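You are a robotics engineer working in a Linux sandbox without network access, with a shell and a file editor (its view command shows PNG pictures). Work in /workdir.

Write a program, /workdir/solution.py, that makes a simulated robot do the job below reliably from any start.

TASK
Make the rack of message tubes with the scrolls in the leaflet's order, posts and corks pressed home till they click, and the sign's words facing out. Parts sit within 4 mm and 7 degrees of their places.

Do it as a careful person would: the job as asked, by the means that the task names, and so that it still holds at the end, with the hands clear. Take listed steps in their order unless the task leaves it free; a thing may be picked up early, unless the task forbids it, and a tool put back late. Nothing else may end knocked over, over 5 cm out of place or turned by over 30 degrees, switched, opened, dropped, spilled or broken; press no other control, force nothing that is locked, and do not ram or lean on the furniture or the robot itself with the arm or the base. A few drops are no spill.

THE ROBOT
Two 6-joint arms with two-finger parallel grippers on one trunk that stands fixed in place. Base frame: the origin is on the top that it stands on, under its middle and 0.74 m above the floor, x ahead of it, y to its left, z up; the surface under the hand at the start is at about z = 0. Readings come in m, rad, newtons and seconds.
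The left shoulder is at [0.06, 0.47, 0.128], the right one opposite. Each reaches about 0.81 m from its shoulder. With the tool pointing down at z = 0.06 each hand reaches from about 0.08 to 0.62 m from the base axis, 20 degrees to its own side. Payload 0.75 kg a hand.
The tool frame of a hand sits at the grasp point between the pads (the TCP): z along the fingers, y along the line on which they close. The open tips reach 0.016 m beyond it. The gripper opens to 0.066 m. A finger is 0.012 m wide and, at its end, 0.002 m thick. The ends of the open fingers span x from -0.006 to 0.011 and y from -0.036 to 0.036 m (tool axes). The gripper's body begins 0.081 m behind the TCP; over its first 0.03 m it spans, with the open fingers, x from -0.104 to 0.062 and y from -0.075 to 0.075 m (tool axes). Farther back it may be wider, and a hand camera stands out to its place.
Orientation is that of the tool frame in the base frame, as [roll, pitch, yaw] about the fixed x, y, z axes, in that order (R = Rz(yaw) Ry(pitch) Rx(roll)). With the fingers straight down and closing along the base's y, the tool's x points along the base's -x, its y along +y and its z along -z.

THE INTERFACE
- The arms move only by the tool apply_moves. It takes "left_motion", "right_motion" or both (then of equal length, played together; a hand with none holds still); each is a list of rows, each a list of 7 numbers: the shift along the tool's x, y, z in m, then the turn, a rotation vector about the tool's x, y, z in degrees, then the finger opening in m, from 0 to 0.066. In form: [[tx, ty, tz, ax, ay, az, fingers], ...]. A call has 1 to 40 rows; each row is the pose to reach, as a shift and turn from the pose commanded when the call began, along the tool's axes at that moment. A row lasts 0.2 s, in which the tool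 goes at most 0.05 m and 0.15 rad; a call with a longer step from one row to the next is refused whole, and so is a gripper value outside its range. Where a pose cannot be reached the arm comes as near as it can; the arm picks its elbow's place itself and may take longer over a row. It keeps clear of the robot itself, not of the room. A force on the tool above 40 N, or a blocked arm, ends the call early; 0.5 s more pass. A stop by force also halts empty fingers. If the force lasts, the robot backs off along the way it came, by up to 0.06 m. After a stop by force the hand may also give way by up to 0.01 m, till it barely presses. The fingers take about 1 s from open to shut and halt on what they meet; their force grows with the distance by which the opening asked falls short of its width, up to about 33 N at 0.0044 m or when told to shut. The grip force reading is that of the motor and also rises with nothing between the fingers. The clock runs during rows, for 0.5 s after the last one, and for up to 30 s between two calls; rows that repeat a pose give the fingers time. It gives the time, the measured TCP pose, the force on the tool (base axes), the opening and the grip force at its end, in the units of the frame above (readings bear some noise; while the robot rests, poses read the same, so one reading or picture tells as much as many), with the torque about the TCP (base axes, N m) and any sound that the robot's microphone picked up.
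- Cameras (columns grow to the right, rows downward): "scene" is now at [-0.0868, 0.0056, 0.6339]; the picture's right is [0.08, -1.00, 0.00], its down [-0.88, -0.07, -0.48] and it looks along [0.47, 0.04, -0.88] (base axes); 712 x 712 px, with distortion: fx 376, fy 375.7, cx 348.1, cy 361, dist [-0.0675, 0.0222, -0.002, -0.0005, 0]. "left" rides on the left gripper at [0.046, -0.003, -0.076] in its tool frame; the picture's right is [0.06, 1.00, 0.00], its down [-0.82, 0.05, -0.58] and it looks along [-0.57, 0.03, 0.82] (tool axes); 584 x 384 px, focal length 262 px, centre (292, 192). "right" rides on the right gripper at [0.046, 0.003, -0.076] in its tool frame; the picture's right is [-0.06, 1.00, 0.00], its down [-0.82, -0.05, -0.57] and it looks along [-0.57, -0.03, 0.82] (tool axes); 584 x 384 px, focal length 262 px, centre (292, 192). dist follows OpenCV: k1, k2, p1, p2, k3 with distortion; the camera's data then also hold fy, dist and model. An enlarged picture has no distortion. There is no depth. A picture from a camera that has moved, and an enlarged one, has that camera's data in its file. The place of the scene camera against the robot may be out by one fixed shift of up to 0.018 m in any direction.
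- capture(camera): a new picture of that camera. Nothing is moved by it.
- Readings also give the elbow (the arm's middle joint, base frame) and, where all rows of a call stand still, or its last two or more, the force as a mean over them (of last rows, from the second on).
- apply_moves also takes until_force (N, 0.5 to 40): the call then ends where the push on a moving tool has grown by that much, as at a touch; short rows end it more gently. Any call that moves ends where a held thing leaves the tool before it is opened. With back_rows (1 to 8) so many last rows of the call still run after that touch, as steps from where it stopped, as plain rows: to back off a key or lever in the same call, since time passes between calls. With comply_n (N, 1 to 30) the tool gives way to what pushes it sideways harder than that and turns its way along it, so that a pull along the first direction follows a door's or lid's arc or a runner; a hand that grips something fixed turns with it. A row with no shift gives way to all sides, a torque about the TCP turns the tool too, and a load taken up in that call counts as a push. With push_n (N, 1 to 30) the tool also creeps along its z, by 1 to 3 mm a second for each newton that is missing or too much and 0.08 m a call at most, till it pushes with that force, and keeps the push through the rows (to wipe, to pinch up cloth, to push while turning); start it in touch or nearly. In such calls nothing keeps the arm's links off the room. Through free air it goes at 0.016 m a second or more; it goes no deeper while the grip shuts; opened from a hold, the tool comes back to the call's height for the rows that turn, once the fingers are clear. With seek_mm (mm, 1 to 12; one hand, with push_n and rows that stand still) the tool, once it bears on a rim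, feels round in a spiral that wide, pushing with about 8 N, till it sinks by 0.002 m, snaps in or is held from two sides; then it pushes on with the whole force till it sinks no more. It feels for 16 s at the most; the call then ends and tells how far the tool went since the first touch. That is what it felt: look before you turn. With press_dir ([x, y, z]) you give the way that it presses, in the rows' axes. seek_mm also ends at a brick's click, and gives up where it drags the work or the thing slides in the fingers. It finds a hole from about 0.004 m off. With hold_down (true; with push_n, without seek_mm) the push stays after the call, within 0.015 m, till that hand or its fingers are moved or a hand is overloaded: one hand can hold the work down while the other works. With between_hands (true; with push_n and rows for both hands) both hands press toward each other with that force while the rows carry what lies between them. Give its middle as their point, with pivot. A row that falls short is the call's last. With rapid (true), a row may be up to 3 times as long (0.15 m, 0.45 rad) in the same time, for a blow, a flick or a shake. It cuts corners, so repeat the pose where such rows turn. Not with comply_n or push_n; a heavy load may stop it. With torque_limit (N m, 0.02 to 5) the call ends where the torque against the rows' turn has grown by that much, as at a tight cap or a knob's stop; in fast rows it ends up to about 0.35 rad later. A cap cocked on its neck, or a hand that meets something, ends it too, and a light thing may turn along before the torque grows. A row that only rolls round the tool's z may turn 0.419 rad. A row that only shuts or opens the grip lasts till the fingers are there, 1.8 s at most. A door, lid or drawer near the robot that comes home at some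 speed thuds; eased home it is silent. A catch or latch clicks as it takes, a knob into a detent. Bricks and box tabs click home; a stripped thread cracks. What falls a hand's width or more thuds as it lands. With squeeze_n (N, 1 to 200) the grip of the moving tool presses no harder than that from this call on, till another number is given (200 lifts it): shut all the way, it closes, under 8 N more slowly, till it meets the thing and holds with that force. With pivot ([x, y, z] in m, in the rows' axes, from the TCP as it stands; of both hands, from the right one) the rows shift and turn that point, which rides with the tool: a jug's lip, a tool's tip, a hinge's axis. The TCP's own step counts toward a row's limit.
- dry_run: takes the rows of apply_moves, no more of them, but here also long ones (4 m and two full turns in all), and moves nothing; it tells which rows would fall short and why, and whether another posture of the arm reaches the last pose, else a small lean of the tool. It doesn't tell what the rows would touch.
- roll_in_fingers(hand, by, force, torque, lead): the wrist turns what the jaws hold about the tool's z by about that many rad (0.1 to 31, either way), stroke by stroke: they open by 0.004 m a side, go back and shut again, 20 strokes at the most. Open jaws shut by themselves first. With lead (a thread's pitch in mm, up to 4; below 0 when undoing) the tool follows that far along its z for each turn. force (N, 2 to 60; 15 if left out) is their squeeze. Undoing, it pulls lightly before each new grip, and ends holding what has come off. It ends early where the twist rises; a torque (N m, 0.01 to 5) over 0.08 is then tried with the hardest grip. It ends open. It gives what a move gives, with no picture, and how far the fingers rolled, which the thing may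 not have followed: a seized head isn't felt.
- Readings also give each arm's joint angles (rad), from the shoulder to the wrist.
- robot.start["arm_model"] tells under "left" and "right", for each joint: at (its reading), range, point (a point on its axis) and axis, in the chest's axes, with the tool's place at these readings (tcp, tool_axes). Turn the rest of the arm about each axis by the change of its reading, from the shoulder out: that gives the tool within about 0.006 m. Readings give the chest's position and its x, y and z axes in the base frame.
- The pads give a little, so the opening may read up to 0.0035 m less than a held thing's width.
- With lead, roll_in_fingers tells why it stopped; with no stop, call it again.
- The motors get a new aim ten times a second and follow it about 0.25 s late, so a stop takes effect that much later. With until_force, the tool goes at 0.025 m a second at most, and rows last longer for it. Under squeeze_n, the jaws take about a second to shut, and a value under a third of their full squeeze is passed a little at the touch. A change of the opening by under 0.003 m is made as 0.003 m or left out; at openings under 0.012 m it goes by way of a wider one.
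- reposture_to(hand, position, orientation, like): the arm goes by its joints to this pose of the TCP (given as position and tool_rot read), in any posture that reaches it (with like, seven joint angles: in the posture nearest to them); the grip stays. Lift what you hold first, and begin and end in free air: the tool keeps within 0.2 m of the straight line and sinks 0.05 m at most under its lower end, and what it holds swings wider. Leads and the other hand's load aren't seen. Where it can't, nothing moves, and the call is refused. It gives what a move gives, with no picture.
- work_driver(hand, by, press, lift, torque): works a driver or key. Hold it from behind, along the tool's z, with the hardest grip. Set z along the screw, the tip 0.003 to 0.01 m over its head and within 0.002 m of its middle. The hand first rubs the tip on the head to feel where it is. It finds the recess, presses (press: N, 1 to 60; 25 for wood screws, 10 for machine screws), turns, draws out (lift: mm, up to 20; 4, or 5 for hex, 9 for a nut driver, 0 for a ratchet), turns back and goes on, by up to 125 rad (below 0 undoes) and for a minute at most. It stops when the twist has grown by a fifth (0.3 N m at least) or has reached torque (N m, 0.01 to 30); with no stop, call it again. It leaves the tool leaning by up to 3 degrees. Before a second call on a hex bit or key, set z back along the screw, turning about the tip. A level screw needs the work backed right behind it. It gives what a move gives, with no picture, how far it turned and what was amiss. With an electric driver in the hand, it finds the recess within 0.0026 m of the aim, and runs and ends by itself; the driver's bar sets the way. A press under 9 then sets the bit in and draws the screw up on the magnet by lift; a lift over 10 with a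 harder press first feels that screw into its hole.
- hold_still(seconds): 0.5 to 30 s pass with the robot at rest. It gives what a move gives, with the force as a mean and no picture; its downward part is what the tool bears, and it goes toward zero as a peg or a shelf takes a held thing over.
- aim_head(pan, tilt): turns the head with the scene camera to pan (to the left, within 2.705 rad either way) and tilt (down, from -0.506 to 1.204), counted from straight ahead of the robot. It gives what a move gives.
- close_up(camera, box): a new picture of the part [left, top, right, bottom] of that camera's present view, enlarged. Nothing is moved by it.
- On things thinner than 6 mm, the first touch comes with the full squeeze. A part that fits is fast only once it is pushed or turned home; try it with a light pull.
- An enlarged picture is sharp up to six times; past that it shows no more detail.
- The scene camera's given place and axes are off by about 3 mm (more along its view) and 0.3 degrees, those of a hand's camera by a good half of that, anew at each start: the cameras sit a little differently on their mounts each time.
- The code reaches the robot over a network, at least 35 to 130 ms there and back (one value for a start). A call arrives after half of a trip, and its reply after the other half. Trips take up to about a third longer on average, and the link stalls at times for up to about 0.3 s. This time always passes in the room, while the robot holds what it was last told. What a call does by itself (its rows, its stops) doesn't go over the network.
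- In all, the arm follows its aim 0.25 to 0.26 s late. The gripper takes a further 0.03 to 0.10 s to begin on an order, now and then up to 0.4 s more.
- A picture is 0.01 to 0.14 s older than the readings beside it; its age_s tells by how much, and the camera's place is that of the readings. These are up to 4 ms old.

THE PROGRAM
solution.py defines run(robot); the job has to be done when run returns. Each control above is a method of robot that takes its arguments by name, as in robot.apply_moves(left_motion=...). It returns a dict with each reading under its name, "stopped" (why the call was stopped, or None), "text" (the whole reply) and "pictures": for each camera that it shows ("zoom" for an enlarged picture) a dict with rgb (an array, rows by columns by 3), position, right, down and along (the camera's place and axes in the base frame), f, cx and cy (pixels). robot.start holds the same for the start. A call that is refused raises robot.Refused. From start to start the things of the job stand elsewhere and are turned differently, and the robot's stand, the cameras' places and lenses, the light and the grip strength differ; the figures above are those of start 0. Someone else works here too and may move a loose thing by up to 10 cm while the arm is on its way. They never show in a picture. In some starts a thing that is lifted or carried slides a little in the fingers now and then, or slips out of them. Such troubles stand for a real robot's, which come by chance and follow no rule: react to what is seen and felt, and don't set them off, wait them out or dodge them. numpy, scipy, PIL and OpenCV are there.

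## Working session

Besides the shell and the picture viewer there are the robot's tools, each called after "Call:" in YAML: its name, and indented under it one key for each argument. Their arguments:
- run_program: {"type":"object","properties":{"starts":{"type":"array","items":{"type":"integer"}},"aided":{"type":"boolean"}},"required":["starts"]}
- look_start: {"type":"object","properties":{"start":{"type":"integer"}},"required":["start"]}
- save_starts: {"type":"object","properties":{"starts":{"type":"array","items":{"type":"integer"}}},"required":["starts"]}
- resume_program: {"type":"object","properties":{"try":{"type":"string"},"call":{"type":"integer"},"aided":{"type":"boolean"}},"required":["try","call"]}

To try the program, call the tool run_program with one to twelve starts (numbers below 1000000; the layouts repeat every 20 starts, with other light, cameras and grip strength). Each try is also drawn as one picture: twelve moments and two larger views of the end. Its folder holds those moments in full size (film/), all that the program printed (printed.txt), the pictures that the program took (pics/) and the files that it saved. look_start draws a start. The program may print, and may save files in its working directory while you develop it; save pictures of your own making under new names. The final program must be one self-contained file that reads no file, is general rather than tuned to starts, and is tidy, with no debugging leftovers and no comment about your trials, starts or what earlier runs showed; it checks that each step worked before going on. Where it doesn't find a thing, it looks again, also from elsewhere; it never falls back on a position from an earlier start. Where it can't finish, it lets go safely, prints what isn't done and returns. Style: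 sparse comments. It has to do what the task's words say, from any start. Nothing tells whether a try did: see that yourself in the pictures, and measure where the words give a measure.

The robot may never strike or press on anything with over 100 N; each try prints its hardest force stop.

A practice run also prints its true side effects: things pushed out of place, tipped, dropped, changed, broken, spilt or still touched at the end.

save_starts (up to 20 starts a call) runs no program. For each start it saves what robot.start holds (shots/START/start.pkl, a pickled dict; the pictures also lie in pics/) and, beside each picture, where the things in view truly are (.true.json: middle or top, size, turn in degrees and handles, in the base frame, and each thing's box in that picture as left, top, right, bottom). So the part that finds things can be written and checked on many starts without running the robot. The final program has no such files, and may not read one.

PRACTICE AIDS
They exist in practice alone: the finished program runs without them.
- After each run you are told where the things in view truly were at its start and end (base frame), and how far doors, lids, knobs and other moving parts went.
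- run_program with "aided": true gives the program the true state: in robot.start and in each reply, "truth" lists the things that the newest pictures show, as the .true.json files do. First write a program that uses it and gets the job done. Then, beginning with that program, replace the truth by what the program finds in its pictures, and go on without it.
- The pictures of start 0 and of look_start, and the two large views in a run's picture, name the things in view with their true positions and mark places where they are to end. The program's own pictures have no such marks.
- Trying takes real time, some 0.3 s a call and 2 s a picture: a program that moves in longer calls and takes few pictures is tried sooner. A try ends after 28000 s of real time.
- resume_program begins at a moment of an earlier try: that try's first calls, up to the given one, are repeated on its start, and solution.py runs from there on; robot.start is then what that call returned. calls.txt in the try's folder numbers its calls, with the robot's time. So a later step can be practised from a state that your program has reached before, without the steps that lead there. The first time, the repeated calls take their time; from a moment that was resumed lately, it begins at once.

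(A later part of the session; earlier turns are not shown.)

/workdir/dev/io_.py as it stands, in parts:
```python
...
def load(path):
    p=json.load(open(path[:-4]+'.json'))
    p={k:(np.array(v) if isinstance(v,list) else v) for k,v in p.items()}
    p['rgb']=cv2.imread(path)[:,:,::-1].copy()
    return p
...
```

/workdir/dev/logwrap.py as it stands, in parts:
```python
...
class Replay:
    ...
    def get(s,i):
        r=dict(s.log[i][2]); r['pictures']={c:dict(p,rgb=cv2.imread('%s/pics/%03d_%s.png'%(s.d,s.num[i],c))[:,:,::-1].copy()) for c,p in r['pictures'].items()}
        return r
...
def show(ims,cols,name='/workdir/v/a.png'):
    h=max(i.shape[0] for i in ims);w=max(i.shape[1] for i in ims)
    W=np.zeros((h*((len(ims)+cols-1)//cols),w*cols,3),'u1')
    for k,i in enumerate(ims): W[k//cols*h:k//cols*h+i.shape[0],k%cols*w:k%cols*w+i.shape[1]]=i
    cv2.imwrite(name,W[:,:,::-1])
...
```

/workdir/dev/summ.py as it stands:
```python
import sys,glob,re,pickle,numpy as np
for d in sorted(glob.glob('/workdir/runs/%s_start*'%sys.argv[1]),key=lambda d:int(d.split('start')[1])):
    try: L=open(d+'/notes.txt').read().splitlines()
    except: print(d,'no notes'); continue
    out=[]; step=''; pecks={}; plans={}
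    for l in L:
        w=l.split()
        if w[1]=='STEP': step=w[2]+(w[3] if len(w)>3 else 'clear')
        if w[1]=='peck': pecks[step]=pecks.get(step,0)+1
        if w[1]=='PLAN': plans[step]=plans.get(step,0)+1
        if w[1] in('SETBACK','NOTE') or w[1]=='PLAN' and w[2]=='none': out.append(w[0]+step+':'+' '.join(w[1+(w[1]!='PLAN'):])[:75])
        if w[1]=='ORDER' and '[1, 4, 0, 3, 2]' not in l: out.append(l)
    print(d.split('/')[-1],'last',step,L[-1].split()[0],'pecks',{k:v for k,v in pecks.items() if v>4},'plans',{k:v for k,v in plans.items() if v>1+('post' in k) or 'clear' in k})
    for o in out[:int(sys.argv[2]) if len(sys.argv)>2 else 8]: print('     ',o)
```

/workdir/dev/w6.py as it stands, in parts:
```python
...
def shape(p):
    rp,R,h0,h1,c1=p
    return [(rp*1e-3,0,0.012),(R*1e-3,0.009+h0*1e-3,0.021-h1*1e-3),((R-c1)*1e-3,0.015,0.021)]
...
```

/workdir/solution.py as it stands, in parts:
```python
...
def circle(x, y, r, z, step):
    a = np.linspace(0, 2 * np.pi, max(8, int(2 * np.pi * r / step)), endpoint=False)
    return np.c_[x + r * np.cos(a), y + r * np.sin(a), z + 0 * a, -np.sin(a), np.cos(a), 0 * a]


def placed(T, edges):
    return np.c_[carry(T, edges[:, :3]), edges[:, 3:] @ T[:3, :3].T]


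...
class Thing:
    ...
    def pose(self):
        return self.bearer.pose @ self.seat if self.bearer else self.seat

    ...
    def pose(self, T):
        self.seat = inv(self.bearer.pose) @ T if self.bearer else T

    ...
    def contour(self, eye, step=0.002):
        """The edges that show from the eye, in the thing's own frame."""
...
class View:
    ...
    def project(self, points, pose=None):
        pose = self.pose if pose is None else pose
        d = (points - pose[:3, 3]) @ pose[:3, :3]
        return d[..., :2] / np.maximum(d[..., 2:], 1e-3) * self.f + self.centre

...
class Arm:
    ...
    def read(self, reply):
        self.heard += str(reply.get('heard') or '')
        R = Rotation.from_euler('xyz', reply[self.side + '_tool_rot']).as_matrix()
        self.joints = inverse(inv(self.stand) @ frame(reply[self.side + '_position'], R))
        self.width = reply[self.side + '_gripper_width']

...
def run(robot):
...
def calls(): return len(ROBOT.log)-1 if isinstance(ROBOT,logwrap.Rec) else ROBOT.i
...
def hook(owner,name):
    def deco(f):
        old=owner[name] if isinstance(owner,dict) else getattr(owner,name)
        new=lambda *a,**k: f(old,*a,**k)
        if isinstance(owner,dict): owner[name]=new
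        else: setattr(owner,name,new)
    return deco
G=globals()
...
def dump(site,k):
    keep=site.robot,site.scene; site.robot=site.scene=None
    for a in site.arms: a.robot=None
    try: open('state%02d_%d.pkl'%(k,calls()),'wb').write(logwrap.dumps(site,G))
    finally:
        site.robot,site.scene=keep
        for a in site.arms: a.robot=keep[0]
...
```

```bash
cd /workdir; python3 dev/summ.py 019; echo; grep -v '  fit' runs/019_start6/notes.txt | tail -22 | cut -c1-220; python3 - <<'E'
import sys,glob,cv2
sys.path.insert(0,'/workdir/dev'); import logwrap
ims=[cv2.imread(sorted(glob.glob('/workdir/runs/019_start%d/film/*'%s))[-1])[:,:,::-1] for s in (0,6)]
logwrap.show(ims,2)
E
```

```text
019_start0 last 1post [142] pecks {} plans {'1post': 3}
      [81]1post:the post is not where it was
      [138]1post:stopped in row 16 (right hand): the force on the tool passed its limit at 4
      [142]1post:stopped in row 2 (right hand): the arm was blocked (upper arm on something 
019_start2 last 0post [198] pecks {} plans {}
      [92]0post:the post didn't click home
      [145]0post:the post didn't click home
      [196]0post:stopped in row 1 (left hand): the force on the tool passed its limit at 40 
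      [198]0post:the post didn't click home
019_start3 last 19sign [589] pecks {'17cork': 8} plans {'1post': 3, '8tube': 2}
      [81]1post:the post is not where it was
019_start4 last 19sign [581] pecks {} plans {'16cork': 2, '18cork': 2}
      [401]16cork:the cork is not where it was
019_start5 last 9scroll [761] pecks {'8tube': 33, '9scroll': 72} plans {'7tube': 2, '8tube': 4, '9scroll': 3}
      [210]7tube:no room for the left hand with the tube
      [361]8tube:the tube didn't go into its pocket
      [535]9scroll:the scroll didn't go into its tube
      [650]9scroll:the scroll didn't go into its tube
      [761]9scroll:the scroll didn't go into its tube
019_start6 last 1post [141] pecks {} plans {'1post': 3}
      [97]1post:stopped in row 23 (right hand): the arm was blocked (upper arm on something
      [137]1post:stopped in row 22 (right hand): the arm was blocked (upper arm on something
      [141]1post:stopped in row 2 (right hand): the arm was blocked (upper arm on something 
019_start7 last 0post [200] pecks {} plans {}
      [94]0post:the post didn't click home
      [147]0post:the post didn't click home
      [200]0post:the post didn't click home
019_start8 last 6tube [420] pecks {'5tube': 32, '6tube': 6} plans {'1post': 3, '5tube': 2, '6tube': 3}
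      [247]5tube:the tube didn't go into its pocket
      [328]6tube:something is in the way of the tube
      [374]6tube:something is in the way of the tube
      [420]6tube:something is in the way of the tube

[71]   peck [ 0.2  0.4 -0.4  3.3  1.6 -2.1] push -1.3 
[72]   sink 1 [-0.2  1.   0.5  3.2  0.3 -2.1] push 1.3 
[73]    bear 4 [-0.9  1.4 -8.5  4.6  3.1 -0.3] F [3.6, -3.0, 9.0] 
[74]    bear 9 [-0.9  1.5 -8.7  5.4  3.8 -0.3] F [-1.1, 2.1, 10.3] 
[75]    bear 14 [-0.9  1.9 -9.7  4.6  3.1 -0.4] F [7.5, -8.6, 19.4] snap
[77]   grip 28 27.4
[78] STEP 1 post -0.11
[78] PLAN post cost 5.92 right from [-180.4  -72.4    8.3] up 0.0 pitch 60 (array([-130., -330.,   10.]), 1) cpu 0.9
[85]   sink 1 [ 0.5 -0.9  0.3 -3.1 -2.1  2.7] push 0.5 
[86]   grip 0 16.2
[93]   sink 1 [-1.2 -1.2  2.5 -4.6 10.4 -0. ] push 2.6 
[95]   grip 28 28.4
[96] PLAN post cost 0.307 right from [-131.2 -331.2   35. ] up 1.0 pitch 12 goal cpu 0.2
[97] SETBACK stopped in row 23 (right hand): the arm was blocked (upper arm on something outside); the commanded pose is now the measured one
[97] RECOVER
[99]   grip 36.4 36.3
[136] SURVEY t[ 47 451  12]:1.11 t[153 302  53]:1.04 t[-30 261  53]:1.01 t[ 95 -30  52]:0.94 t[129 179  52]:0.81 p[-131 -330   35]:1.26 c[143 249  20]:1.35 c[81 59 20]:1.31 c[ 121 -191   21]:1.27 c[-28 416  13]:1.21 c[  
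[136] PLAN post cost 0.307 right from [-131.1 -330.2   35.2] up 1.0 pitch 12 goal cpu 0.2
[137] SETBACK stopped in row 22 (right hand): the arm was blocked (upper arm on something outside); the commanded pose is now the measured one
[137] RECOVER
[139]   grip 36.4 36.3
[141] SETBACK stopped in row 2 (right hand): the arm was blocked (upper arm on something outside); the commanded pose is now the measured one
```

View /workdir/v/a.png

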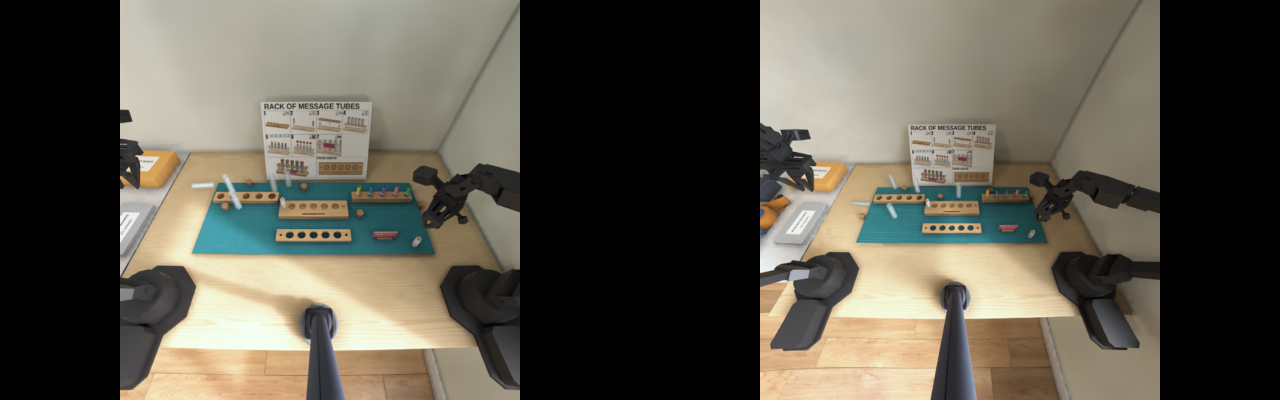

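```bash
cd /workdir; python3 - <<'E'
import pickle,numpy as np,glob
np.set_printoptions(precision=3,suppress=True)
for s,ns in ((6,(97,137,141)),(0,(138,142))):
    L=pickle.load(open('runs/019_start%d/log.pkl'%s,'rb'))
    for n in ns: r=L[n][2]; print(s,n,r['right_elbow'],r['right_joint angles'] if 'right_joint angles' in r else [k for k in r if 'joint' in k],r['right_position'])
for d in sorted(glob.glob('runs/019*')):
    L=pickle.load(open(d+'/log.pkl','rb'))
    for side in('left','right'):
        E=np.array([l[2][side+'_elbow'] for l in L if side+'_elbow' in l[2]]); i=abs(E[:,1]).argmax(); j=E[:,0].argmin()
        print(d[-6:],side,E[i],E[j],end=' ')
    print()
E
cat > dev/w7.py <<'E'
import sys,glob,cv2,pickle,numpy as np
sys.path.insert(0,'/workdir/dev'); import logwrap
ims=[cv2.resize(cv2.imread('/workdir/shots/%d/pics/000_scene.png'%s)[:,:,::-1],(300,300),interpolation=cv2.INTER_AREA) for s in range(20)]
logwrap.show(ims,5)
E
python3 dev/w7.py
```

```text
6 97 [0.0051, -0.5152, 0.426] [0.689, -0.429, 0.0, 2.328, 0.017, 1.143, -0.169] [0.238, -0.3193, 0.1304]
6 137 [0.01, -0.5151, 0.4262] [0.728, -0.417, 0.0, 2.342, -0.01, 1.093, 0.101] [0.24, -0.3122, 0.1246]
6 141 [0.0071, -0.5149, 0.4259] [0.705, -0.424, 0.0, 2.272, -0.016, 1.18, 0.106] [0.246, -0.3155, 0.1454]
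0 138 [-0.001, -0.5231, 0.423] [0.714, -0.464, 0.0, 2.384, 0.024, 1.045, -0.002] [0.2354, -0.3123, 0.1238]
0 142 [-0.0041, -0.5229, 0.423] [0.695, -0.469, 0.0, 2.307, 0.021, 1.134, -0.007] [0.2422, -0.3131, 0.1468]
start0 left [0.056 0.484 0.434] [-0.035  0.48   0.419] start0 right [-0.001 -0.523  0.423] [-0.035 -0.479  0.419] 
start2 left [-0.03   0.536  0.413] [-0.034  0.479  0.419] start2 right [-0.035 -0.481  0.419] [-0.036 -0.481  0.418] 
start3 left [-0.022  0.524  0.418] [-0.036  0.48   0.418] start3 right [-0.036 -0.481  0.418] [-0.036 -0.48   0.418] 
start4 left [0.218 0.514 0.386] [-0.036  0.481  0.418] start4 right [-0.035 -0.481  0.419] [-0.037 -0.481  0.418] 
start5 left [-0.042  0.508  0.414] [-0.042  0.508  0.414] start5 right [-0.031 -0.481  0.42 ] [-0.035 -0.48   0.419] 
start6 left [-0.032  0.48   0.42 ] [-0.034  0.48   0.419] start6 right [ 0.005 -0.515  0.426] [-0.035 -0.48   0.419] 
start7 left [-0.03   0.481  0.42 ] [-0.034  0.48   0.419] start7 right [-0.036 -0.481  0.418] [-0.036 -0.481  0.418] 
start8 left [0.033 0.481 0.432] [-0.034  0.48   0.419] start8 right [-0.032 -0.481  0.42 ] [-0.036 -0.48   0.418] 
```

View /workdir/v/a.png

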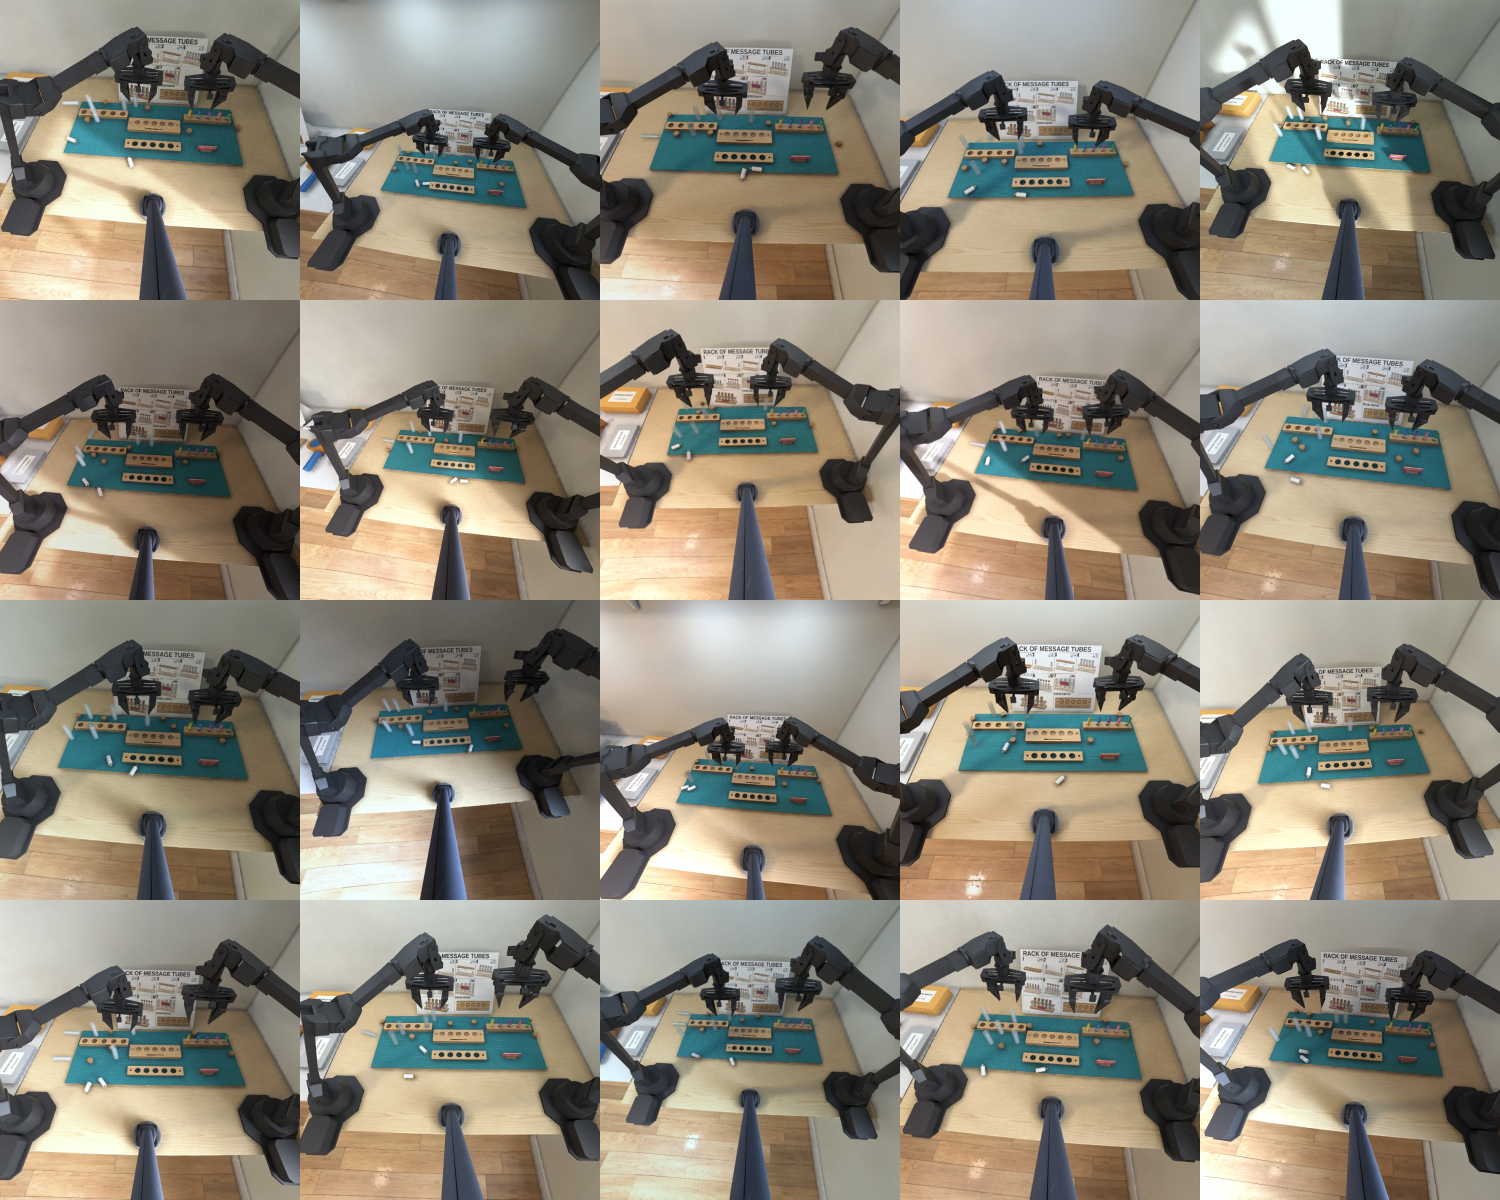

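```bash
cd /workdir; for s in 2 7; do sed -n '/STEP 0/,/RECOVER/p' runs/019_start$s/notes.txt | tail -24 | cut -c1-150; python3 - <<E
import pickle
L=pickle.load(open('runs/019_start$s/log.pkl','rb'))
print([(i,l[2].get('heard')) for i,l in enumerate(L) if l[2].get('heard')])
print([(i,[(t['centre'],t['tilt']) for t in l[2]['truth'] if 'post' in t['name'] and t['centre'][0]>.37 and t['centre'][1]<.2]) for i,l in enumerate(L) if l[2].get('truth') and 40<i<100])
E
done
```

```text
[64]   sink 1 [-0.5  0.1 -0.8  4.7  5.1  8.4] push -1.6 
[65]   grip 0 16.3
[70]   fit post r4 [-0.2 -0.5 -0.3 -1.3  1.2 -0. ] 0.691 
[70]   fit post r12 [ 0.  -0.  -0.1  0.4  0.9 -0. ] 0.692 
[70]   fit base r5 [-0.1  0.1  0.7 -0.6 -2.  -0.2] 0.821 
[71]   peck [ 0.  -0.4  2.4 -4.6 -1.8  3.4] push 2.9 
[72]   sink 1 [-0.6  1.4 -1.6  3.6  4.4  6.5] push 1.5 
[73]    bear 4 [-0.8  1.6 -9.1  6.2  4.8  2.3] F [4.5, -3.2, 9.2] 
[74]    bear 9 [-1.   1.5 -9.3  5.4  5.4  2.1] F [5.9, -6.8, 17.1] 
[75]    bear 14 [-1.1  1.5 -9.5  5.4  5.4  2. ] F [4.3, -3.9, 17.6] 
[76]    bear 17 [-1.4  2.  -9.9  6.   6.2  2. ] F [3.6, -3.2, 19.3] 
[78]   grip 28 28.3
[82]   fit post r7 [-0.9  2.8 -0.5 -4.8 -6.8 -0. ] 0.84 
[83]   grip 1 0
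[84]   peck [-0.3  1.2 -0.7 -1.2 -4.7  4.6] push 3.3 snap
[84]   sink 0 [-0.2  1.2 10.3 -1.2 -4.7  4.6] push 3.3 snap
[85]    bear 8 [-0.1  0.4 -3.1  1.8  5.6  2. ] F [4.4, -4.5, 11.3] 
[86]    bear 13 [-0.2  0.3 -3.2  1.   4.9  1.9] F [2.0, -0.2, 18.5] 
[87]    bear 16 [-0.1  0.3 -3.2  0.7  2.1  1.7] F [-0.7, 1.0, 19.0] 
[88]    bear 19 [-0.1  0.4 -3.4 -2.3 -0.5  1.4] F [5.3, -5.3, 25.9] 
[89]    bear 22 [-0.1  0.5 -3.4 -2.3 -0.5  1.4] F [2.8, -4.0, 29.6] 
[90]    bear 26 [-0.2  0.6 -3.4 -2.3 -0.5  1.4] F [1.7, -2.4, 29.9] 
[92] SETBACK the post didn't click home
[92] RECOVER
[(77, 'snap')]
[(44, []), (52, []), (53, []), (61, []), (69, [([0.387, 0.126, 0.078], 0)]), (70, [([0.387, 0.126, 0.078], 0)]), (82, [([0.387, 0.128, 0.051], 0)]), (97, [([0.387, 0.128, 0.051], 0)]), (98, [([0.387, 0.128, 0.051], 0)]), (99, [([0.387, 0.128, 0.051], 0)])]
[64]   sink 1 [-1.1  0.  -0.5  2.6  2.1 -2.9] push -1.9 
[65]   grip 0 16.3
[70]   fit post r4 [ 0.2 -0.3 -0.5 -2.5 12.4  0. ] 0.677 
[70]   fit post r12 [ 0.3 -0.2 -0.6  5.9 11.9 -0.1] 0.716 
[70]   fit base r5 [ 0.6  0.1 -0.2 -1.3 -2.9 -1.1] 0.816 
[71]   peck [-0.   0.6 -0.2  2.2 -0.7 -2. ] push 0.2 
[72]   sink 1 [-0.2  0.7  0.4  2.2 -0.8 -1.8] push 1.5 
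[73]    bear 4 [-1.2  1.4 -8.2  4.8  3.9 -0.4] F [-0.5, 0.4, 4.4] 
[74]    bear 9 [-1.3  1.4 -8.6  6.3  5.2 -0.4] F [-6.1, 3.5, 9.8] 
[75]    bear 14 [-1.1  1.3 -8.7  6.4  5.2  1.6] F [6.4, -8.5, 19.1] 
[76]    bear 17 [-1.4  1.4 -9.   5.1  6.7  1.1] F [2.8, -1.9, 18.8] 
[78]   grip 28 28.3
[82]   fit post r7 [-1.7  1.9 -0.8 -0.1 -1.1  0. ] 0.885 
[83]   grip 1 0
[84]   peck [ 1.2  0.8  0.1  1.4 -3.2  5.6] push 0.0 snap
[86]   sink 2 [1.2 0.8 8.2 5.2 0.1 5.6] push 6.1 snap
[87]    bear 8 [-0.1  0.1 -0.   0.  -0.   0. ] F [-3.1, 5.2, 11.0] 
[88]    bear 13 [ 0.   0.  -0.1  0.  -0.   0. ] F [0.9, 0.4, 18.1] 
[89]    bear 16 [ 0.   0.  -0.2  0.  -0.   0. ] F [2.8, -1.8, 21.5] 
[90]    bear 19 [-0.1  0.1 -0.2 -1.4  1.5 -0. ] F [-6.0, 7.3, 17.3] 
[91]    bear 22 [-0.1 -0.1 -0.3 -2.8  0.2  0.1] F [11.6, -11.2, 32.6] 
[92]    bear 26 [-0.1  0.2 -0.3 -1.5 -1.3  0.1] F [6.3, -6.4, 32.0] 
[94] SETBACK the post didn't click home
[94] RECOVER
[(77, 'snap')]
[(44, []), (52, []), (53, []), (61, []), (69, [([0.387, 0.126, 0.078], 1)]), (70, [([0.387, 0.126, 0.078], 1)]), (82, [([0.387, 0.127, 0.051], 0)]), (99, [([0.387, 0.127, 0.051], 0)])]
```

```bash
cd /workdir; sed -n '/STEP 7/,/STEP 9/p' runs/019_start5/notes.txt | cut -c1-130 | awk '/peck|sink/{n++; if(n>5)next} !/peck|sink/{n=0} {print}' | head -90
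```

```text
[207] STEP 7 tube 0.04
[207] PLAN tube cost 1.63 left from [137.8  -6.2  52.9] up 1.0 pitch 32 goal cpu 0.1
[210]   fit tube r7 [ 3.4 -2.1 -0.1  1.1 -1.5 -0. ] 0.565 
[210] SETBACK no room for the left hand with the tube
[210] RECOVER
[248] SURVEY t[212 393  11]:1.15 t[139  -8  52]:0.97 c[-12 244  20]:1.34 c[  17 -195   20]:1.31 c[ 97 123  21]:1.29 c[ 29 314  20]
[248] PLAN tube cost 1.68 left from [139.   -7.5  52.4] up 1.0 pitch 42 goal cpu 0.1
[252]   fit tube r7 [ 2.2 -0.5 -0.6  1.  -1.2  0. ] 0.535 
[256]   sink 2 [-0.   0.7 -0.9  2.2 -2.2  0.1] push 1.1 snap
[257]   grip 0 24.3
[262]   fit tube r4 [-1.8  0.6  1.2  5.1  8.   0. ] 0.452 
[262]   fit tube r12 [-0.1  0.1  0.2 -6.6 -3.5  0. ] 0.455 
[262]   fit base r5 [-0.4  1.1 -0.3  0.6 -1.8  4.7] 0.621 
[263]   peck [ 0.4  1.2 -0.3  0.8  2.   1.9] push 0.5 snap
[264]   sink 1 [ 0.8  1.2  0.1 -0.1  3.1  1.7] push 0.6 snap
[266]   peck [-0.  -0.3 -0.4 -3.8 -0.2 -4.2] push 0.1 snap
[267]   sink 1 [-0.3  0.3 -0.4 -2.5  3.1  6.2] push 0.0 snap
[268]   sink 1 [ 0.2 -0.2  5.9  0.1 -1.8 -0.7] push 3.6 snap
[270]   grip 34 33.8
[271] STEP 8 tube 0.08
[271] PLAN tube cost 4.85 left from [211.9 392.8  10.9] up -0.0 pitch -90 (array([-71.2, 273.2,  22. ]), 0) cpu 1.4
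[274]   fit tube r7 [-0.3 -1.5  4.   0.   2.1  0.1] 0.478 unlocated
[277]   sink 1 [-0.5  0.1 -0.   1.5  0.2  2.8] push 1.0 snap
[278]   grip 0 24.7
[283]   fit tube r4 [-0.1 -0.7 -0.9 13.1 -7.6 -2.2] 0.53 
[283]   fit tube r12 [  0.3   0.6   0.2  69.8 -40.9   4.1] 0.519 
[285]   sink 1 [0.2 1.1 4.7 2.1 0.  2.5] push 8.5 snap
[287]   grip 34 33.8
[288] PLAN tube cost 2.21 left from [-49.8 311.1  22. ] up 0.0 pitch 42 goal cpu 0.1
[291]   fit tube r7 [ 2.3  1.5 -0.3  0.1 -0.1  4.7] 0.667 
[294]   sink 1 [-1.5 -0.8 -0.5 -1.   5.3  2.7] push -1.2 snap
[295]   grip 0 24.7
[300]   fit tube r4 [-0.9 -0.3  0.1  2.9  1.3  0. ] 0.465 unlocated
[300]   fit tube r12 [-0.   0.3 -0.1 28.9 17.7  0.1] 0.47 unlocated
[300]   fit base r5 [-0.1 -0.  -0.1  0.1 -1.8 -0.5] 0.616 unlocated
[301]   peck [ 2.4  0.3  1.7  1.3 -9.5 -3.8] push 0.5 snap
[302]   sink 1 [  3.1  -1.1   4.7  -7.7 -10.8  -2.4] push 4.4 snap
[303]   peck [ 2.5 -0.9  3.  -9.6 -6.8  4.6] push 1.5 snap
[304]   sink 1 [  1.5  -1.4   5.8 -10.6 -13.8   5.1] push 4.7 snap
[305]   peck [ 2.3 -0.3  2.6 -1.7 -5.6  0.6] push 0.5 snap
[316]   fit tube r4 [ 0.3 -0.1 -0.7  9.6  2.6 -0. ] 0.34 unlocated
[316]   fit tube r12 [ -0.5   4.4   1.  120.6  97.8   0.1] 0.621 unlocated
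[316]   fit base r5 [ 0.2 -0.1 -0.2  0.4 -0.9 -1.1] 0.653 unlocated
[317]   peck [ 1.2  0.4  2.4 -6.2 -5.9  4.2] push 3.0 snap
[318]   sink 1 [ 1.6  0.1  4.5 -7.5 -4.6  9. ] push 5.7 snap
[319]   peck [ 2.4 -0.2  3.2 -8.3 -6.2  7.5] push 2.0 snap
[320]   sink 1 [  1.9  -0.2   6.  -10.6 -11.    1.8] push 5.4 snap
[321]   peck [ 1.3 -0.4  3.  -5.1 -7.   1.2] push 2.4 snap
[333]   fit tube r4 [-2.1  2.  -0.2 -4.3  8.9 -0. ] 0.398 unlocated
[333]   fit tube r12 [   2.9    3.3    1.3  129.7 -111.3   -0.8] 0.386 unlocated
[333]   fit base r5 [-0.2 -0.1  0.2 -0.3  0.3  0.7] 0.664 unlocated
[334]   peck [ 0.9 -1.8  3.7 -6.   2.3  7.9] push 0.8 snap
[335]   sink 1 [  0.3  -3.2   6.6 -17.6   7.   10.5] push 5.5 snap
[336]   peck [ 1.3  0.4  3.9 -4.2 -5.4 -2.4] push 2.1 snap
[337]   sink 1 [ -0.4   1.8   6.9 -10.   -1.5  -2.1] push 7.7 snap
[338]   peck [ 0.5  0.5  3.7 -1.2  4.6  5.2] push 1.3 snap
[348]   fit tube r4 [-0.2  0.2 -0.8  6.6  4.7 -0. ] 0.291 unlocated
[348]   fit tube r12 [   5.5    6.7    1.1  206.1 -158.4   -1.7] 0.386 unlocated
[348]   fit base r5 [ 0.1 -0.3  0.2  0.3  2.  -0.8] 0.629 unlocated
[349]   peck [ 1.5  1.1 -1.1  5.7  0.9  3.4] push -1.7 snap
[350]   sink 1 [ 1.3  1.4  0.4  4.7 -0.3  3. ] push 0.1 snap
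[352]   peck [ 0.8 -0.4  3.1 -6.1 -0.1 -2.1] push 0.4 snap
[353]   sink 1 [ 0.9 -0.9  5.1 -9.8  3.3  0.8] push 4.3 snap
[354]   peck [ 0.1  1.   3.  -0.5 -3.2  2.7] push 5.1 snap
[361] SETBACK the tube didn't go into its pocket
[361] RECOVER
[399] SURVEY c[  17 -195   21]:1.28 c[ 98 123  21]:1.25 c[  93 -393   20]:1.14 c[ 29 314  20]:1.09 c[-13 244  21]:0.74
[399] PLAN tube cost 5.12 left from [-141.5  429.9  274.8] up 0.4 pitch 66 (array([-71.2, 273.2,  22. ]), 0) cpu 1.4
[404]   fit tube r4 [ -0.5   0.6  -0.    3.8  -2.3 -11.4] 0.417 
[404]   fit tube r12 [  0.8   1.5  -0.7  34.9 -20.7  -7.8] 0.441 
[406]   sink 1 [-0.5  0.   4.6 -5.5  6.1  3.3] push 5.7 snap
[408]   grip 34 34.6
[409] PLAN tube cost 2.2 left from [-50.5 310.   22. ] up 0.0 pitch 42 goal cpu 0.1
[412]   fit tube r7 [ 1.  -0.8 -0.2 -0.1  0.1  6.4] 0.649 
[415]   sink 1 [ 0.  -0.2  0.3  0.2  1.9 -1.9] push -0.3 snap
[416]   grip 0 24.7
[421]   fit tube r4 [-0.3  0.   0.2 11.8 -7.  -0. ] 0.493 unlocated
[421]   fit tube r12 [ 0.   0.  -0.1  2.2 -3.8 -0. ] 0.501 unlocated
[421]   fit base r5 [ 1.7  0.2 -0.3  0.4  2.2 -8.2] 0.631 unlocated
[422]   peck [ 2.5 -0.   3.7 -5.3 -8.9  0.6] push 2.6 snap
[423]   sink 1 [  3.4  -0.8   6.6  -9.9 -14.4   1.8] push 6.9 snap
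[424]   peck [ 1.2 -0.3  3.6 -2.7 -5.8 -1.3] push 2.5 snap
[425]   sink 1 [ -0.1  -0.7   6.3 -10.5 -10.3  -3.2] push 7.0 snap
[426]   peck [ 1.7  0.1  3.3 -3.2 -6.8  2. ] push 2.6 snap
[437]   fit tube r4 [ 0.7  2.6  1.  23.3  9.7 -0.1] 0.369 unlocated
[437]   fit tube r12 [-0.6  0.7 -1.2 70.9 66.9  0.7] 0.557 unlocated
[437]   fit base r5 [ 0.1 -0.2 -0.4  0.3  2.1 -0.8] 0.645 unlocated
[438]   peck [ 1.8  1.2 -0.3 -1.  -0.3  6. ] push -0.5 snap
[439]   sink 1 [ 2.   1.2  0.4 -1.7 -1.   8.2] push 0.1 snap
[441]   peck [ 0.9  1.2  0.1  2.2 -1.6  7.6] push 0.5 snap
```

```bash
cd /workdir; python3 - <<'E'
import sys,cv2
sys.path.insert(0,'/workdir/dev'); import logwrap
d='/workdir/runs/019_start5/'
ims=[]
for n in (300,316,421): ims.append(cv2.imread(d+'o%04d.jpg'%n)[:,:,::-1])
for n in (300,316,421): ims.append(cv2.resize(cv2.imread(d+'o%04ds.jpg'%n)[:,:,::-1],(584,584))[60:500])
logwrap.show(ims,3)
E
sed -n '/STEP 9/,/RECOVER/p' runs/019_start5/notes.txt | cut -c1-130 | awk '/peck|sink/{n++; if(n>4)next} !/peck|sink/{n=0} {print}' | head -40
```

```text
[446] STEP 9 scroll 0.08
[446] PLAN scroll cost 1.62 right from [  72.2 -307.    45.9] up 1.0 pitch 32 goal cpu 0.2
[450]   fit scroll r7 [-0.5 -0.5  0.4  1.2 -3.3  0. ] 0.77 
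[453]   sink 1 [-0.9 -0.3 -1.1  2.9  0.9  1. ] push -0.1 snap
[454]   grip 0 11.4
[459]   fit scroll r4 [ 0.3 -0.2 -0.8  0.6 -5.8 -0. ] 0.822 
[459]   fit scroll r12 [ 0.   0.  -0.1  0.3 -1.5 -0. ] 0.823 
[459]   fit base r5 [-0.9  0.1 -0.2  0.8 -1.   5.9] 0.622 
[459]   fit tube r4 [-0.3 -0.2  0.   4.1 -7.2 -0. ] 0.437 
[460]   peck [-0.4  0.9  2.7  4.7  0.9  2. ] push -16.7 snap
[462]   sink 2 [ 1.   3.8  4.8 15.7 -8.  -3.2] push 4.2 snap
[463]   peck [ 0.2  0.9  2.3  7.3 -2.6  3.2] push -14.9 snap
[465]   sink 2 [-0.7 -0.2  5.1  9.7 -4.3 -2.2] push 4.3 snap
[481]   fit scroll r4 [-0.2 -0.4  0.1 -4.3  2.2 -0. ] 0.528 
[481]   fit scroll r12 [ -1.1  -1.9   0.3 -90.4  51.3  -0.2] 0.823 
[481]   fit base r5 [ 0.1  0.2 -0.2 -0.2 -0.8 -1.8] 0.641 
[481]   fit tube r4 [-0.2  0.2 -0.2  2.5  0.1  0. ] 0.428 
[482]   peck [ 0.2  0.3  2.5  5.2 -3.3 -0.6] push -13.9 snap
[484]   sink 2 [ 0.5  0.9  5.5  7.7 -4.9 -0.7] push 3.3 snap
[485]   peck [ 1.   1.2  2.3  9.8 -3.5 -1.1] push 1.3 snap
[486]   sink 1 [ 0.   1.8  5.1  9.8 -3.5 -0.8] push 3.3 snap
[500]   fit scroll r4 [-0.1 -0.2  1.  -6.7  2.4 -0. ] 0.575 
[500]   fit scroll r12 [ -1.3  -2.3  -0.5 -88.6  48.7  -0.1] 0.802 
[500]   fit base r5 [ 0.1  0.2 -0.1 -0.3 -0.1 -0.6] 0.641 
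[500]   fit tube r4 [-0.2  0.3 -0.1  1.1  0.   0. ] 0.429 
[501]   peck [ 2.3  0.4  1.9 12.9 -7.3 -3.1] push -4.3 snap
[503]   sink 2 [ 2.2  0.3  4.8 11.8 -9.1 -5.3] push 3.5 snap
[504]   peck [-0.5  1.4  2.   4.2 -4.3 -0.9] push 0.6 snap
[505]   sink 1 [-2.5  3.9  4.9 12.1 -8.5  0.4] push 3.5 snap
[520]   fit scroll r4 [-0.2 -0.6 -0.1 -7.   2.1  0. ] 0.592 
[520]   fit scroll r12 [ -0.7  -1.2   0.2 -89.8  49.9   0.3] 0.799 
[520]   fit base r5 [ 0.   0.3 -0.1 -0.3 -0.1 -0. ] 0.648 
[520]   fit tube r4 [-0.3  0.3 -0.   2.  -5.1  0. ] 0.364 
[521]   peck [ 3.4  1.3  1.5 11.6 -9.4  0.8] push -0.3 snap
[523]   sink 2 [  3.7   1.1   4.4  10.9 -10.5  -0.9] push 4.4 snap
[524]   peck [-0.1  2.   1.6 12.  -3.2  1.2] push 0.9 snap
[525]   sink 1 [-2.8  2.3  4.5 12.  -3.3 -0.4] push 3.2 snap
[535] SETBACK the scroll didn't go into its tube
[535] RECOVER
```

View /workdir/v/a.png

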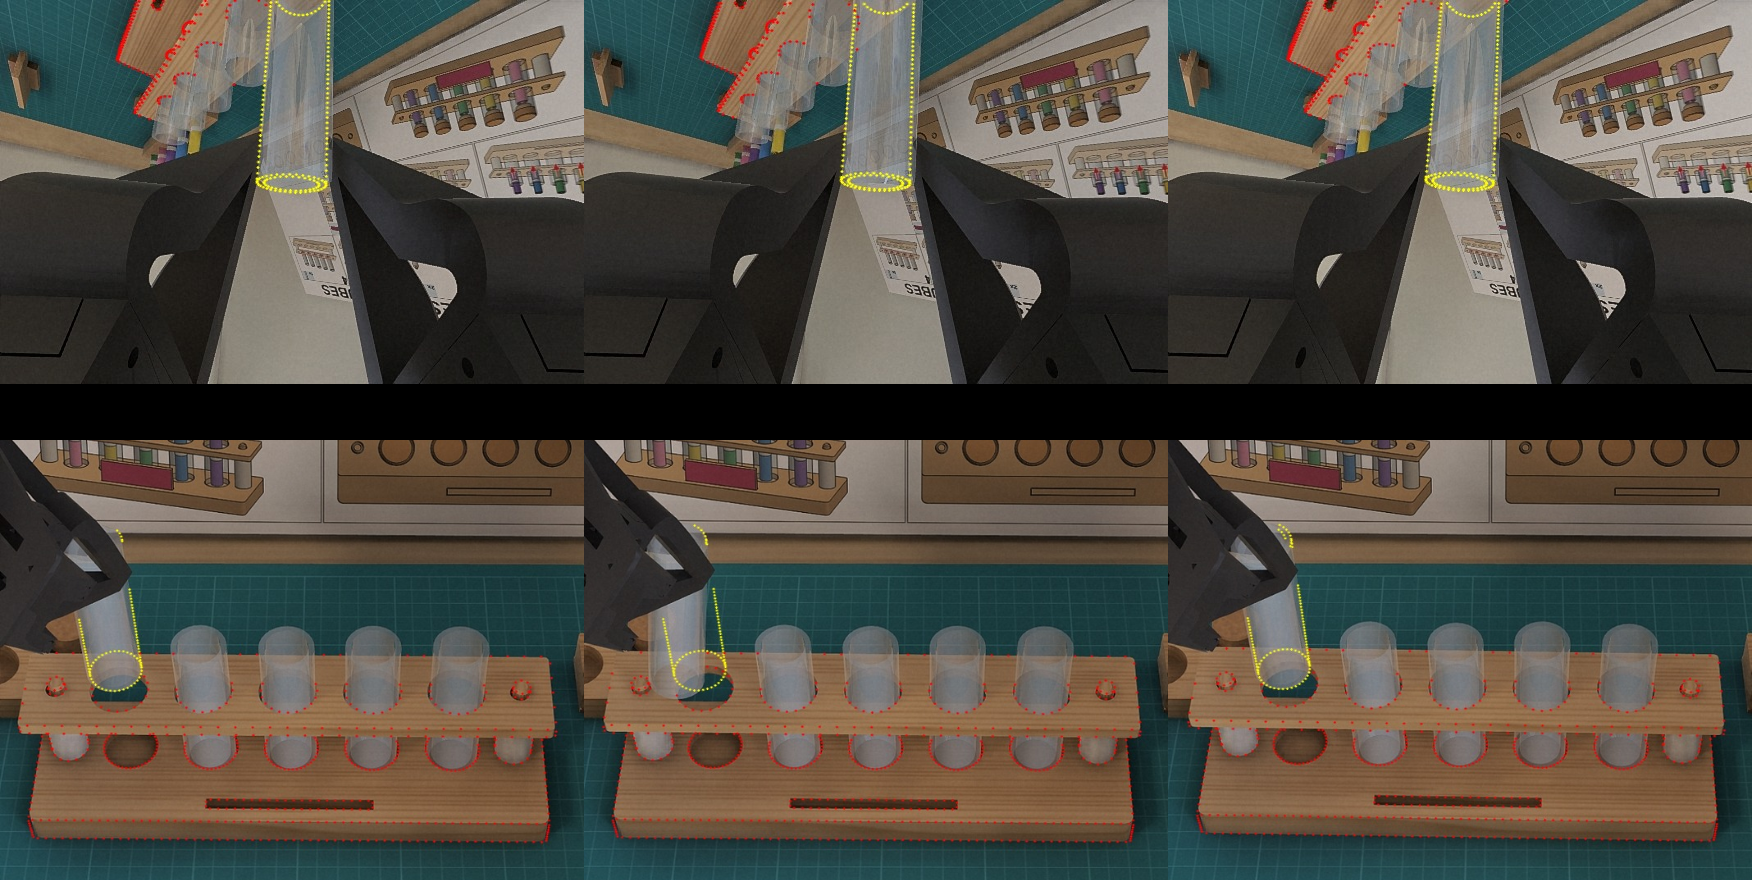

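```bash
cd /workdir; cat > dev/w8.py <<'E'
import sys; sys.path.insert(0,'/workdir/dev')
import logwrap,pickle,cv2,numpy as np
d='/workdir/runs/019_start5'; R=logwrap.Replay(d)
print([(t['centre'],t['tilt']) for t in R.log[459][2]['truth'] if 'message tube' in t['name']])
def crop(d,n,box,k):
    p=list(logwrap.Replay(d).get(n)['pictures'].values())[0]['rgb']; x0,y0,x1,y1=box
    return cv2.resize(p[y0:y1,x0:x1],None,fx=k,fy=k,interpolation=cv2.INTER_CUBIC)
ims=[crop(d,n,(170,0,420,260),2) for n in (274,291,412)]
for n in (274,291,412): print([(t['centre'],t['tilt'],t['yaw']) for t in R.log[n][2]['truth'] if 'message tube' in t['name'] and t['tilt']>30])
ims+=[cv2.resize(list(R.get(n)['pictures'].values())[0]['rgb'],(500,500)) for n in (283,404,459)]
logwrap.show(ims,3)
E
python3 dev/w8.py
```

```text
[([0.386, -0.021, 0.063], 0), ([0.385, -0.061, 0.063], 0), ([0.387, 0.099, 0.063], 180), ([0.385, 0.018, 0.063], 0), ([0.385, 0.058, 0.063], 0)]
[([0.575, 0.407, 0.012], 90, 90.0)]
[([0.315, 0.329, 0.022], 90, -30.0)]
[([0.314, 0.325, 0.022], 90, -30.0)]
```

View /workdir/v/a.png

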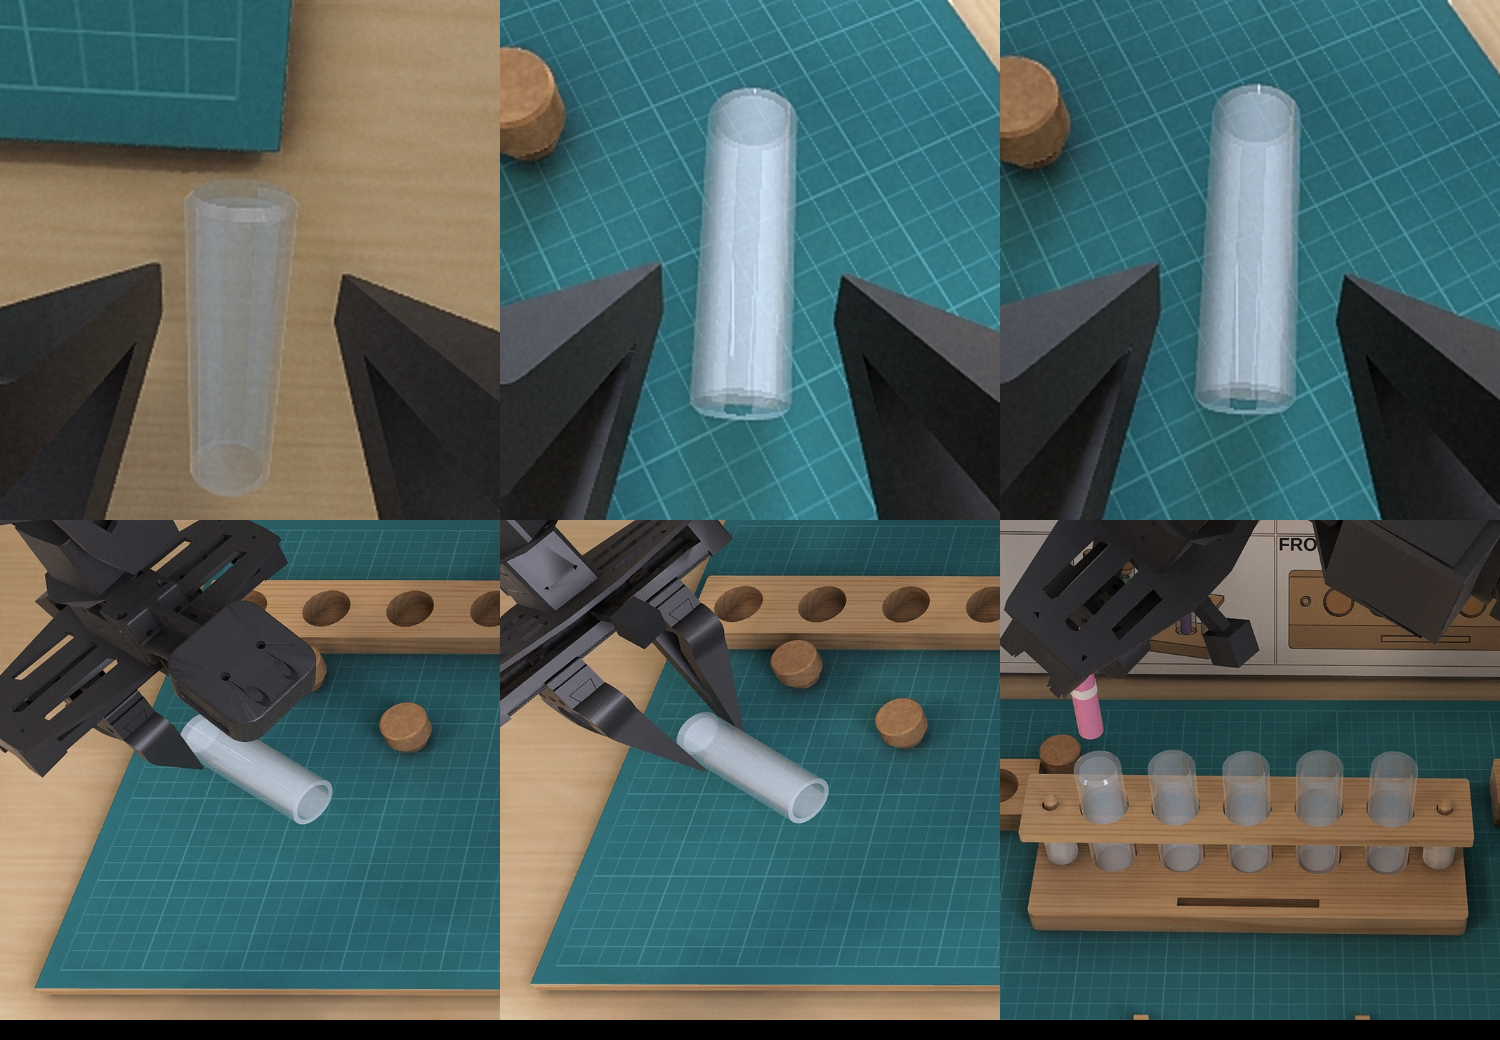

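```bash
cd /workdir; cat > dev/cache.py <<'E'
import sys; sys.path.insert(0,'/workdir/dev')
d=sys.argv[1]
exec(open(d+'/solution.py').read())
cases=[]; VS={}
def pk(v):
    if id(v.rgb) not in VS: VS[id(v.rgb)]=v.rgb,(cv2.imencode('.png',v.rgb)[1],v.pose,v.f,v.centre,np.packbits(v.free>.5))
    return VS[id(v.rgb)][1]
def tt(t): return (t.kind,t.pose.copy(),t.hue)
def truth():
    return [(t['name'],t['centre'],t['tilt'],t['yaw']) for t in ROBOT.truth or []]
G['picture']=lambda *a,**k:None
@hook(G,'refit')
def _(old,thing,views,others,prior,reach):
    b=thing.pose.copy(); r=old(thing,views,others,prior,reach)
    if SITE and (reach<.01 or thing.bearer in SITE.arms):
        cases.append(dict(type='fit',call=calls(),kind=thing.kind,before=b,after=thing.pose.copy(),views=[pk(v) for v in views],prior=prior,reach=reach,held=thing.bearer in SITE.arms,truth=truth(),others=[tt(t) for t in others if t is not thing],r=r,tool=thing.bearer.pose if thing.bearer in SITE.arms else None))
    return r
@hook(G,'find')
def _(old,views,kind,count,area,known,hue=None):
    r=old(views,kind,count,area,known,hue)
    cases.append(dict(type='find',call=calls(),kind=kind,count=count,area=area,views=[pk(v) for v in views],others=[tt(t) for t in known],found=[tt(t) for t in r],hue=hue,truth=truth())); return r
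try: run(logwrap.Replay(d))
except logwrap.Done as e: print(d,'ended at',e)
pickle.dump(cases,open(d+'/cases.pkl','wb'))
E
cat > dev/lib.py <<'E'
import sys,glob,pickle,time; sys.path.insert(0,'/workdir/dev')
exec(''.join(open(f).read() for f in sorted(glob.glob('/workdir/src/[a-y]_*.py'))))
import logwrap
np.set_printoptions(precision=1,suppress=True,linewidth=200)
def mk(v):
    rgb=cv2.imdecode(v[0],1); w=View(dict(rgb=rgb,f=v[2],cx=v[3][0]+.5,cy=v[3][1]+.5),v[1]); w.free=np.unpackbits(v[4])[:rgb.shape[0]*rgb.shape[1]].reshape(rgb.shape[:2]).astype('f4'); return w
def cases(p):
    for f in sorted(glob.glob('/workdir/runs/%s/cases.pkl'%p)):
        for c in pickle.load(open(f,'rb')): c['run']=f.split('/')[-2]; yield c
def crop(v,t,size=200,r=None,draw=False):
    u=v.project(t.middle); h=(r or .65*t.length+.008)*v.f/norm(t.middle-v.eye); k=size/2/h
    M=np.array([[k,0,size/2-k*u[0]],[0,k,size/2-k*u[1]]]); im=cv2.warpAffine(v.rgb,M,(size,size),flags=cv2.INTER_CUBIC)
    if draw:
        for p in v.project(placed(t.pose,t.contour(v.eye))[:,:3]): cv2.circle(im,tuple(((M@[*p,1])*8).round().astype(int)),5,(255,0,0),-1,cv2.LINE_AA,3)
    return im
E
export OMP_NUM_THREADS=1 OPENBLAS_NUM_THREADS=1; time (ls -d runs/019* | xargs -P2 -n1 python3 dev/cache.py 2>&1 | tail -30); du -ch runs/019*/cases.pkl | tail -1; df -h /workdir | tail -1
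```

```text
setback: the post is not where it was
setback: stopped in row 16 (right hand): the force on the tool passed its limit at 40 N (the readings are from after the stop); the commanded pose is now the measured one
setback: stopped in row 2 (right hand): the arm was blocked (upper arm on something outside); the commanded pose is now the measured one
not done: too many setbacks
setback: the post didn't click home
setback: the post didn't click home
setback: the post didn't click home
not done: too many setbacks
setback: the cork is not where it was
setback: the post is not where it was
setback: stopped in row 23 (right hand): the arm was blocked (upper arm on something outside); the commanded pose is now the measured one
setback: stopped in row 22 (right hand): the arm was blocked (upper arm on something outside); the commanded pose is now the measured one
setback: stopped in row 2 (right hand): the arm was blocked (upper arm on something outside); the commanded pose is now the measured one
not done: too many setbacks
setback: the post didn't click home
setback: the post didn't click home
setback: the post didn't click home
not done: too many setbacks
setback: no room for the left hand with the tube
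setback: the tube didn't go into its pocket
setback: the scroll didn't go into its tube
setback: the scroll didn't go into its tube
setback: the scroll didn't go into its tube
not done: too many setbacks
setback: the tube didn't go into its pocket
setback: something is in the way of the tube
setback: something is in the way of the tube
setback: something is in the way of the tube
not done: too many setbacks
249M	total
/dev/vda        252G  2.9G   79G   4% /
real	2m20.231s
user	4m0.065s
sys	0m2.510s
```

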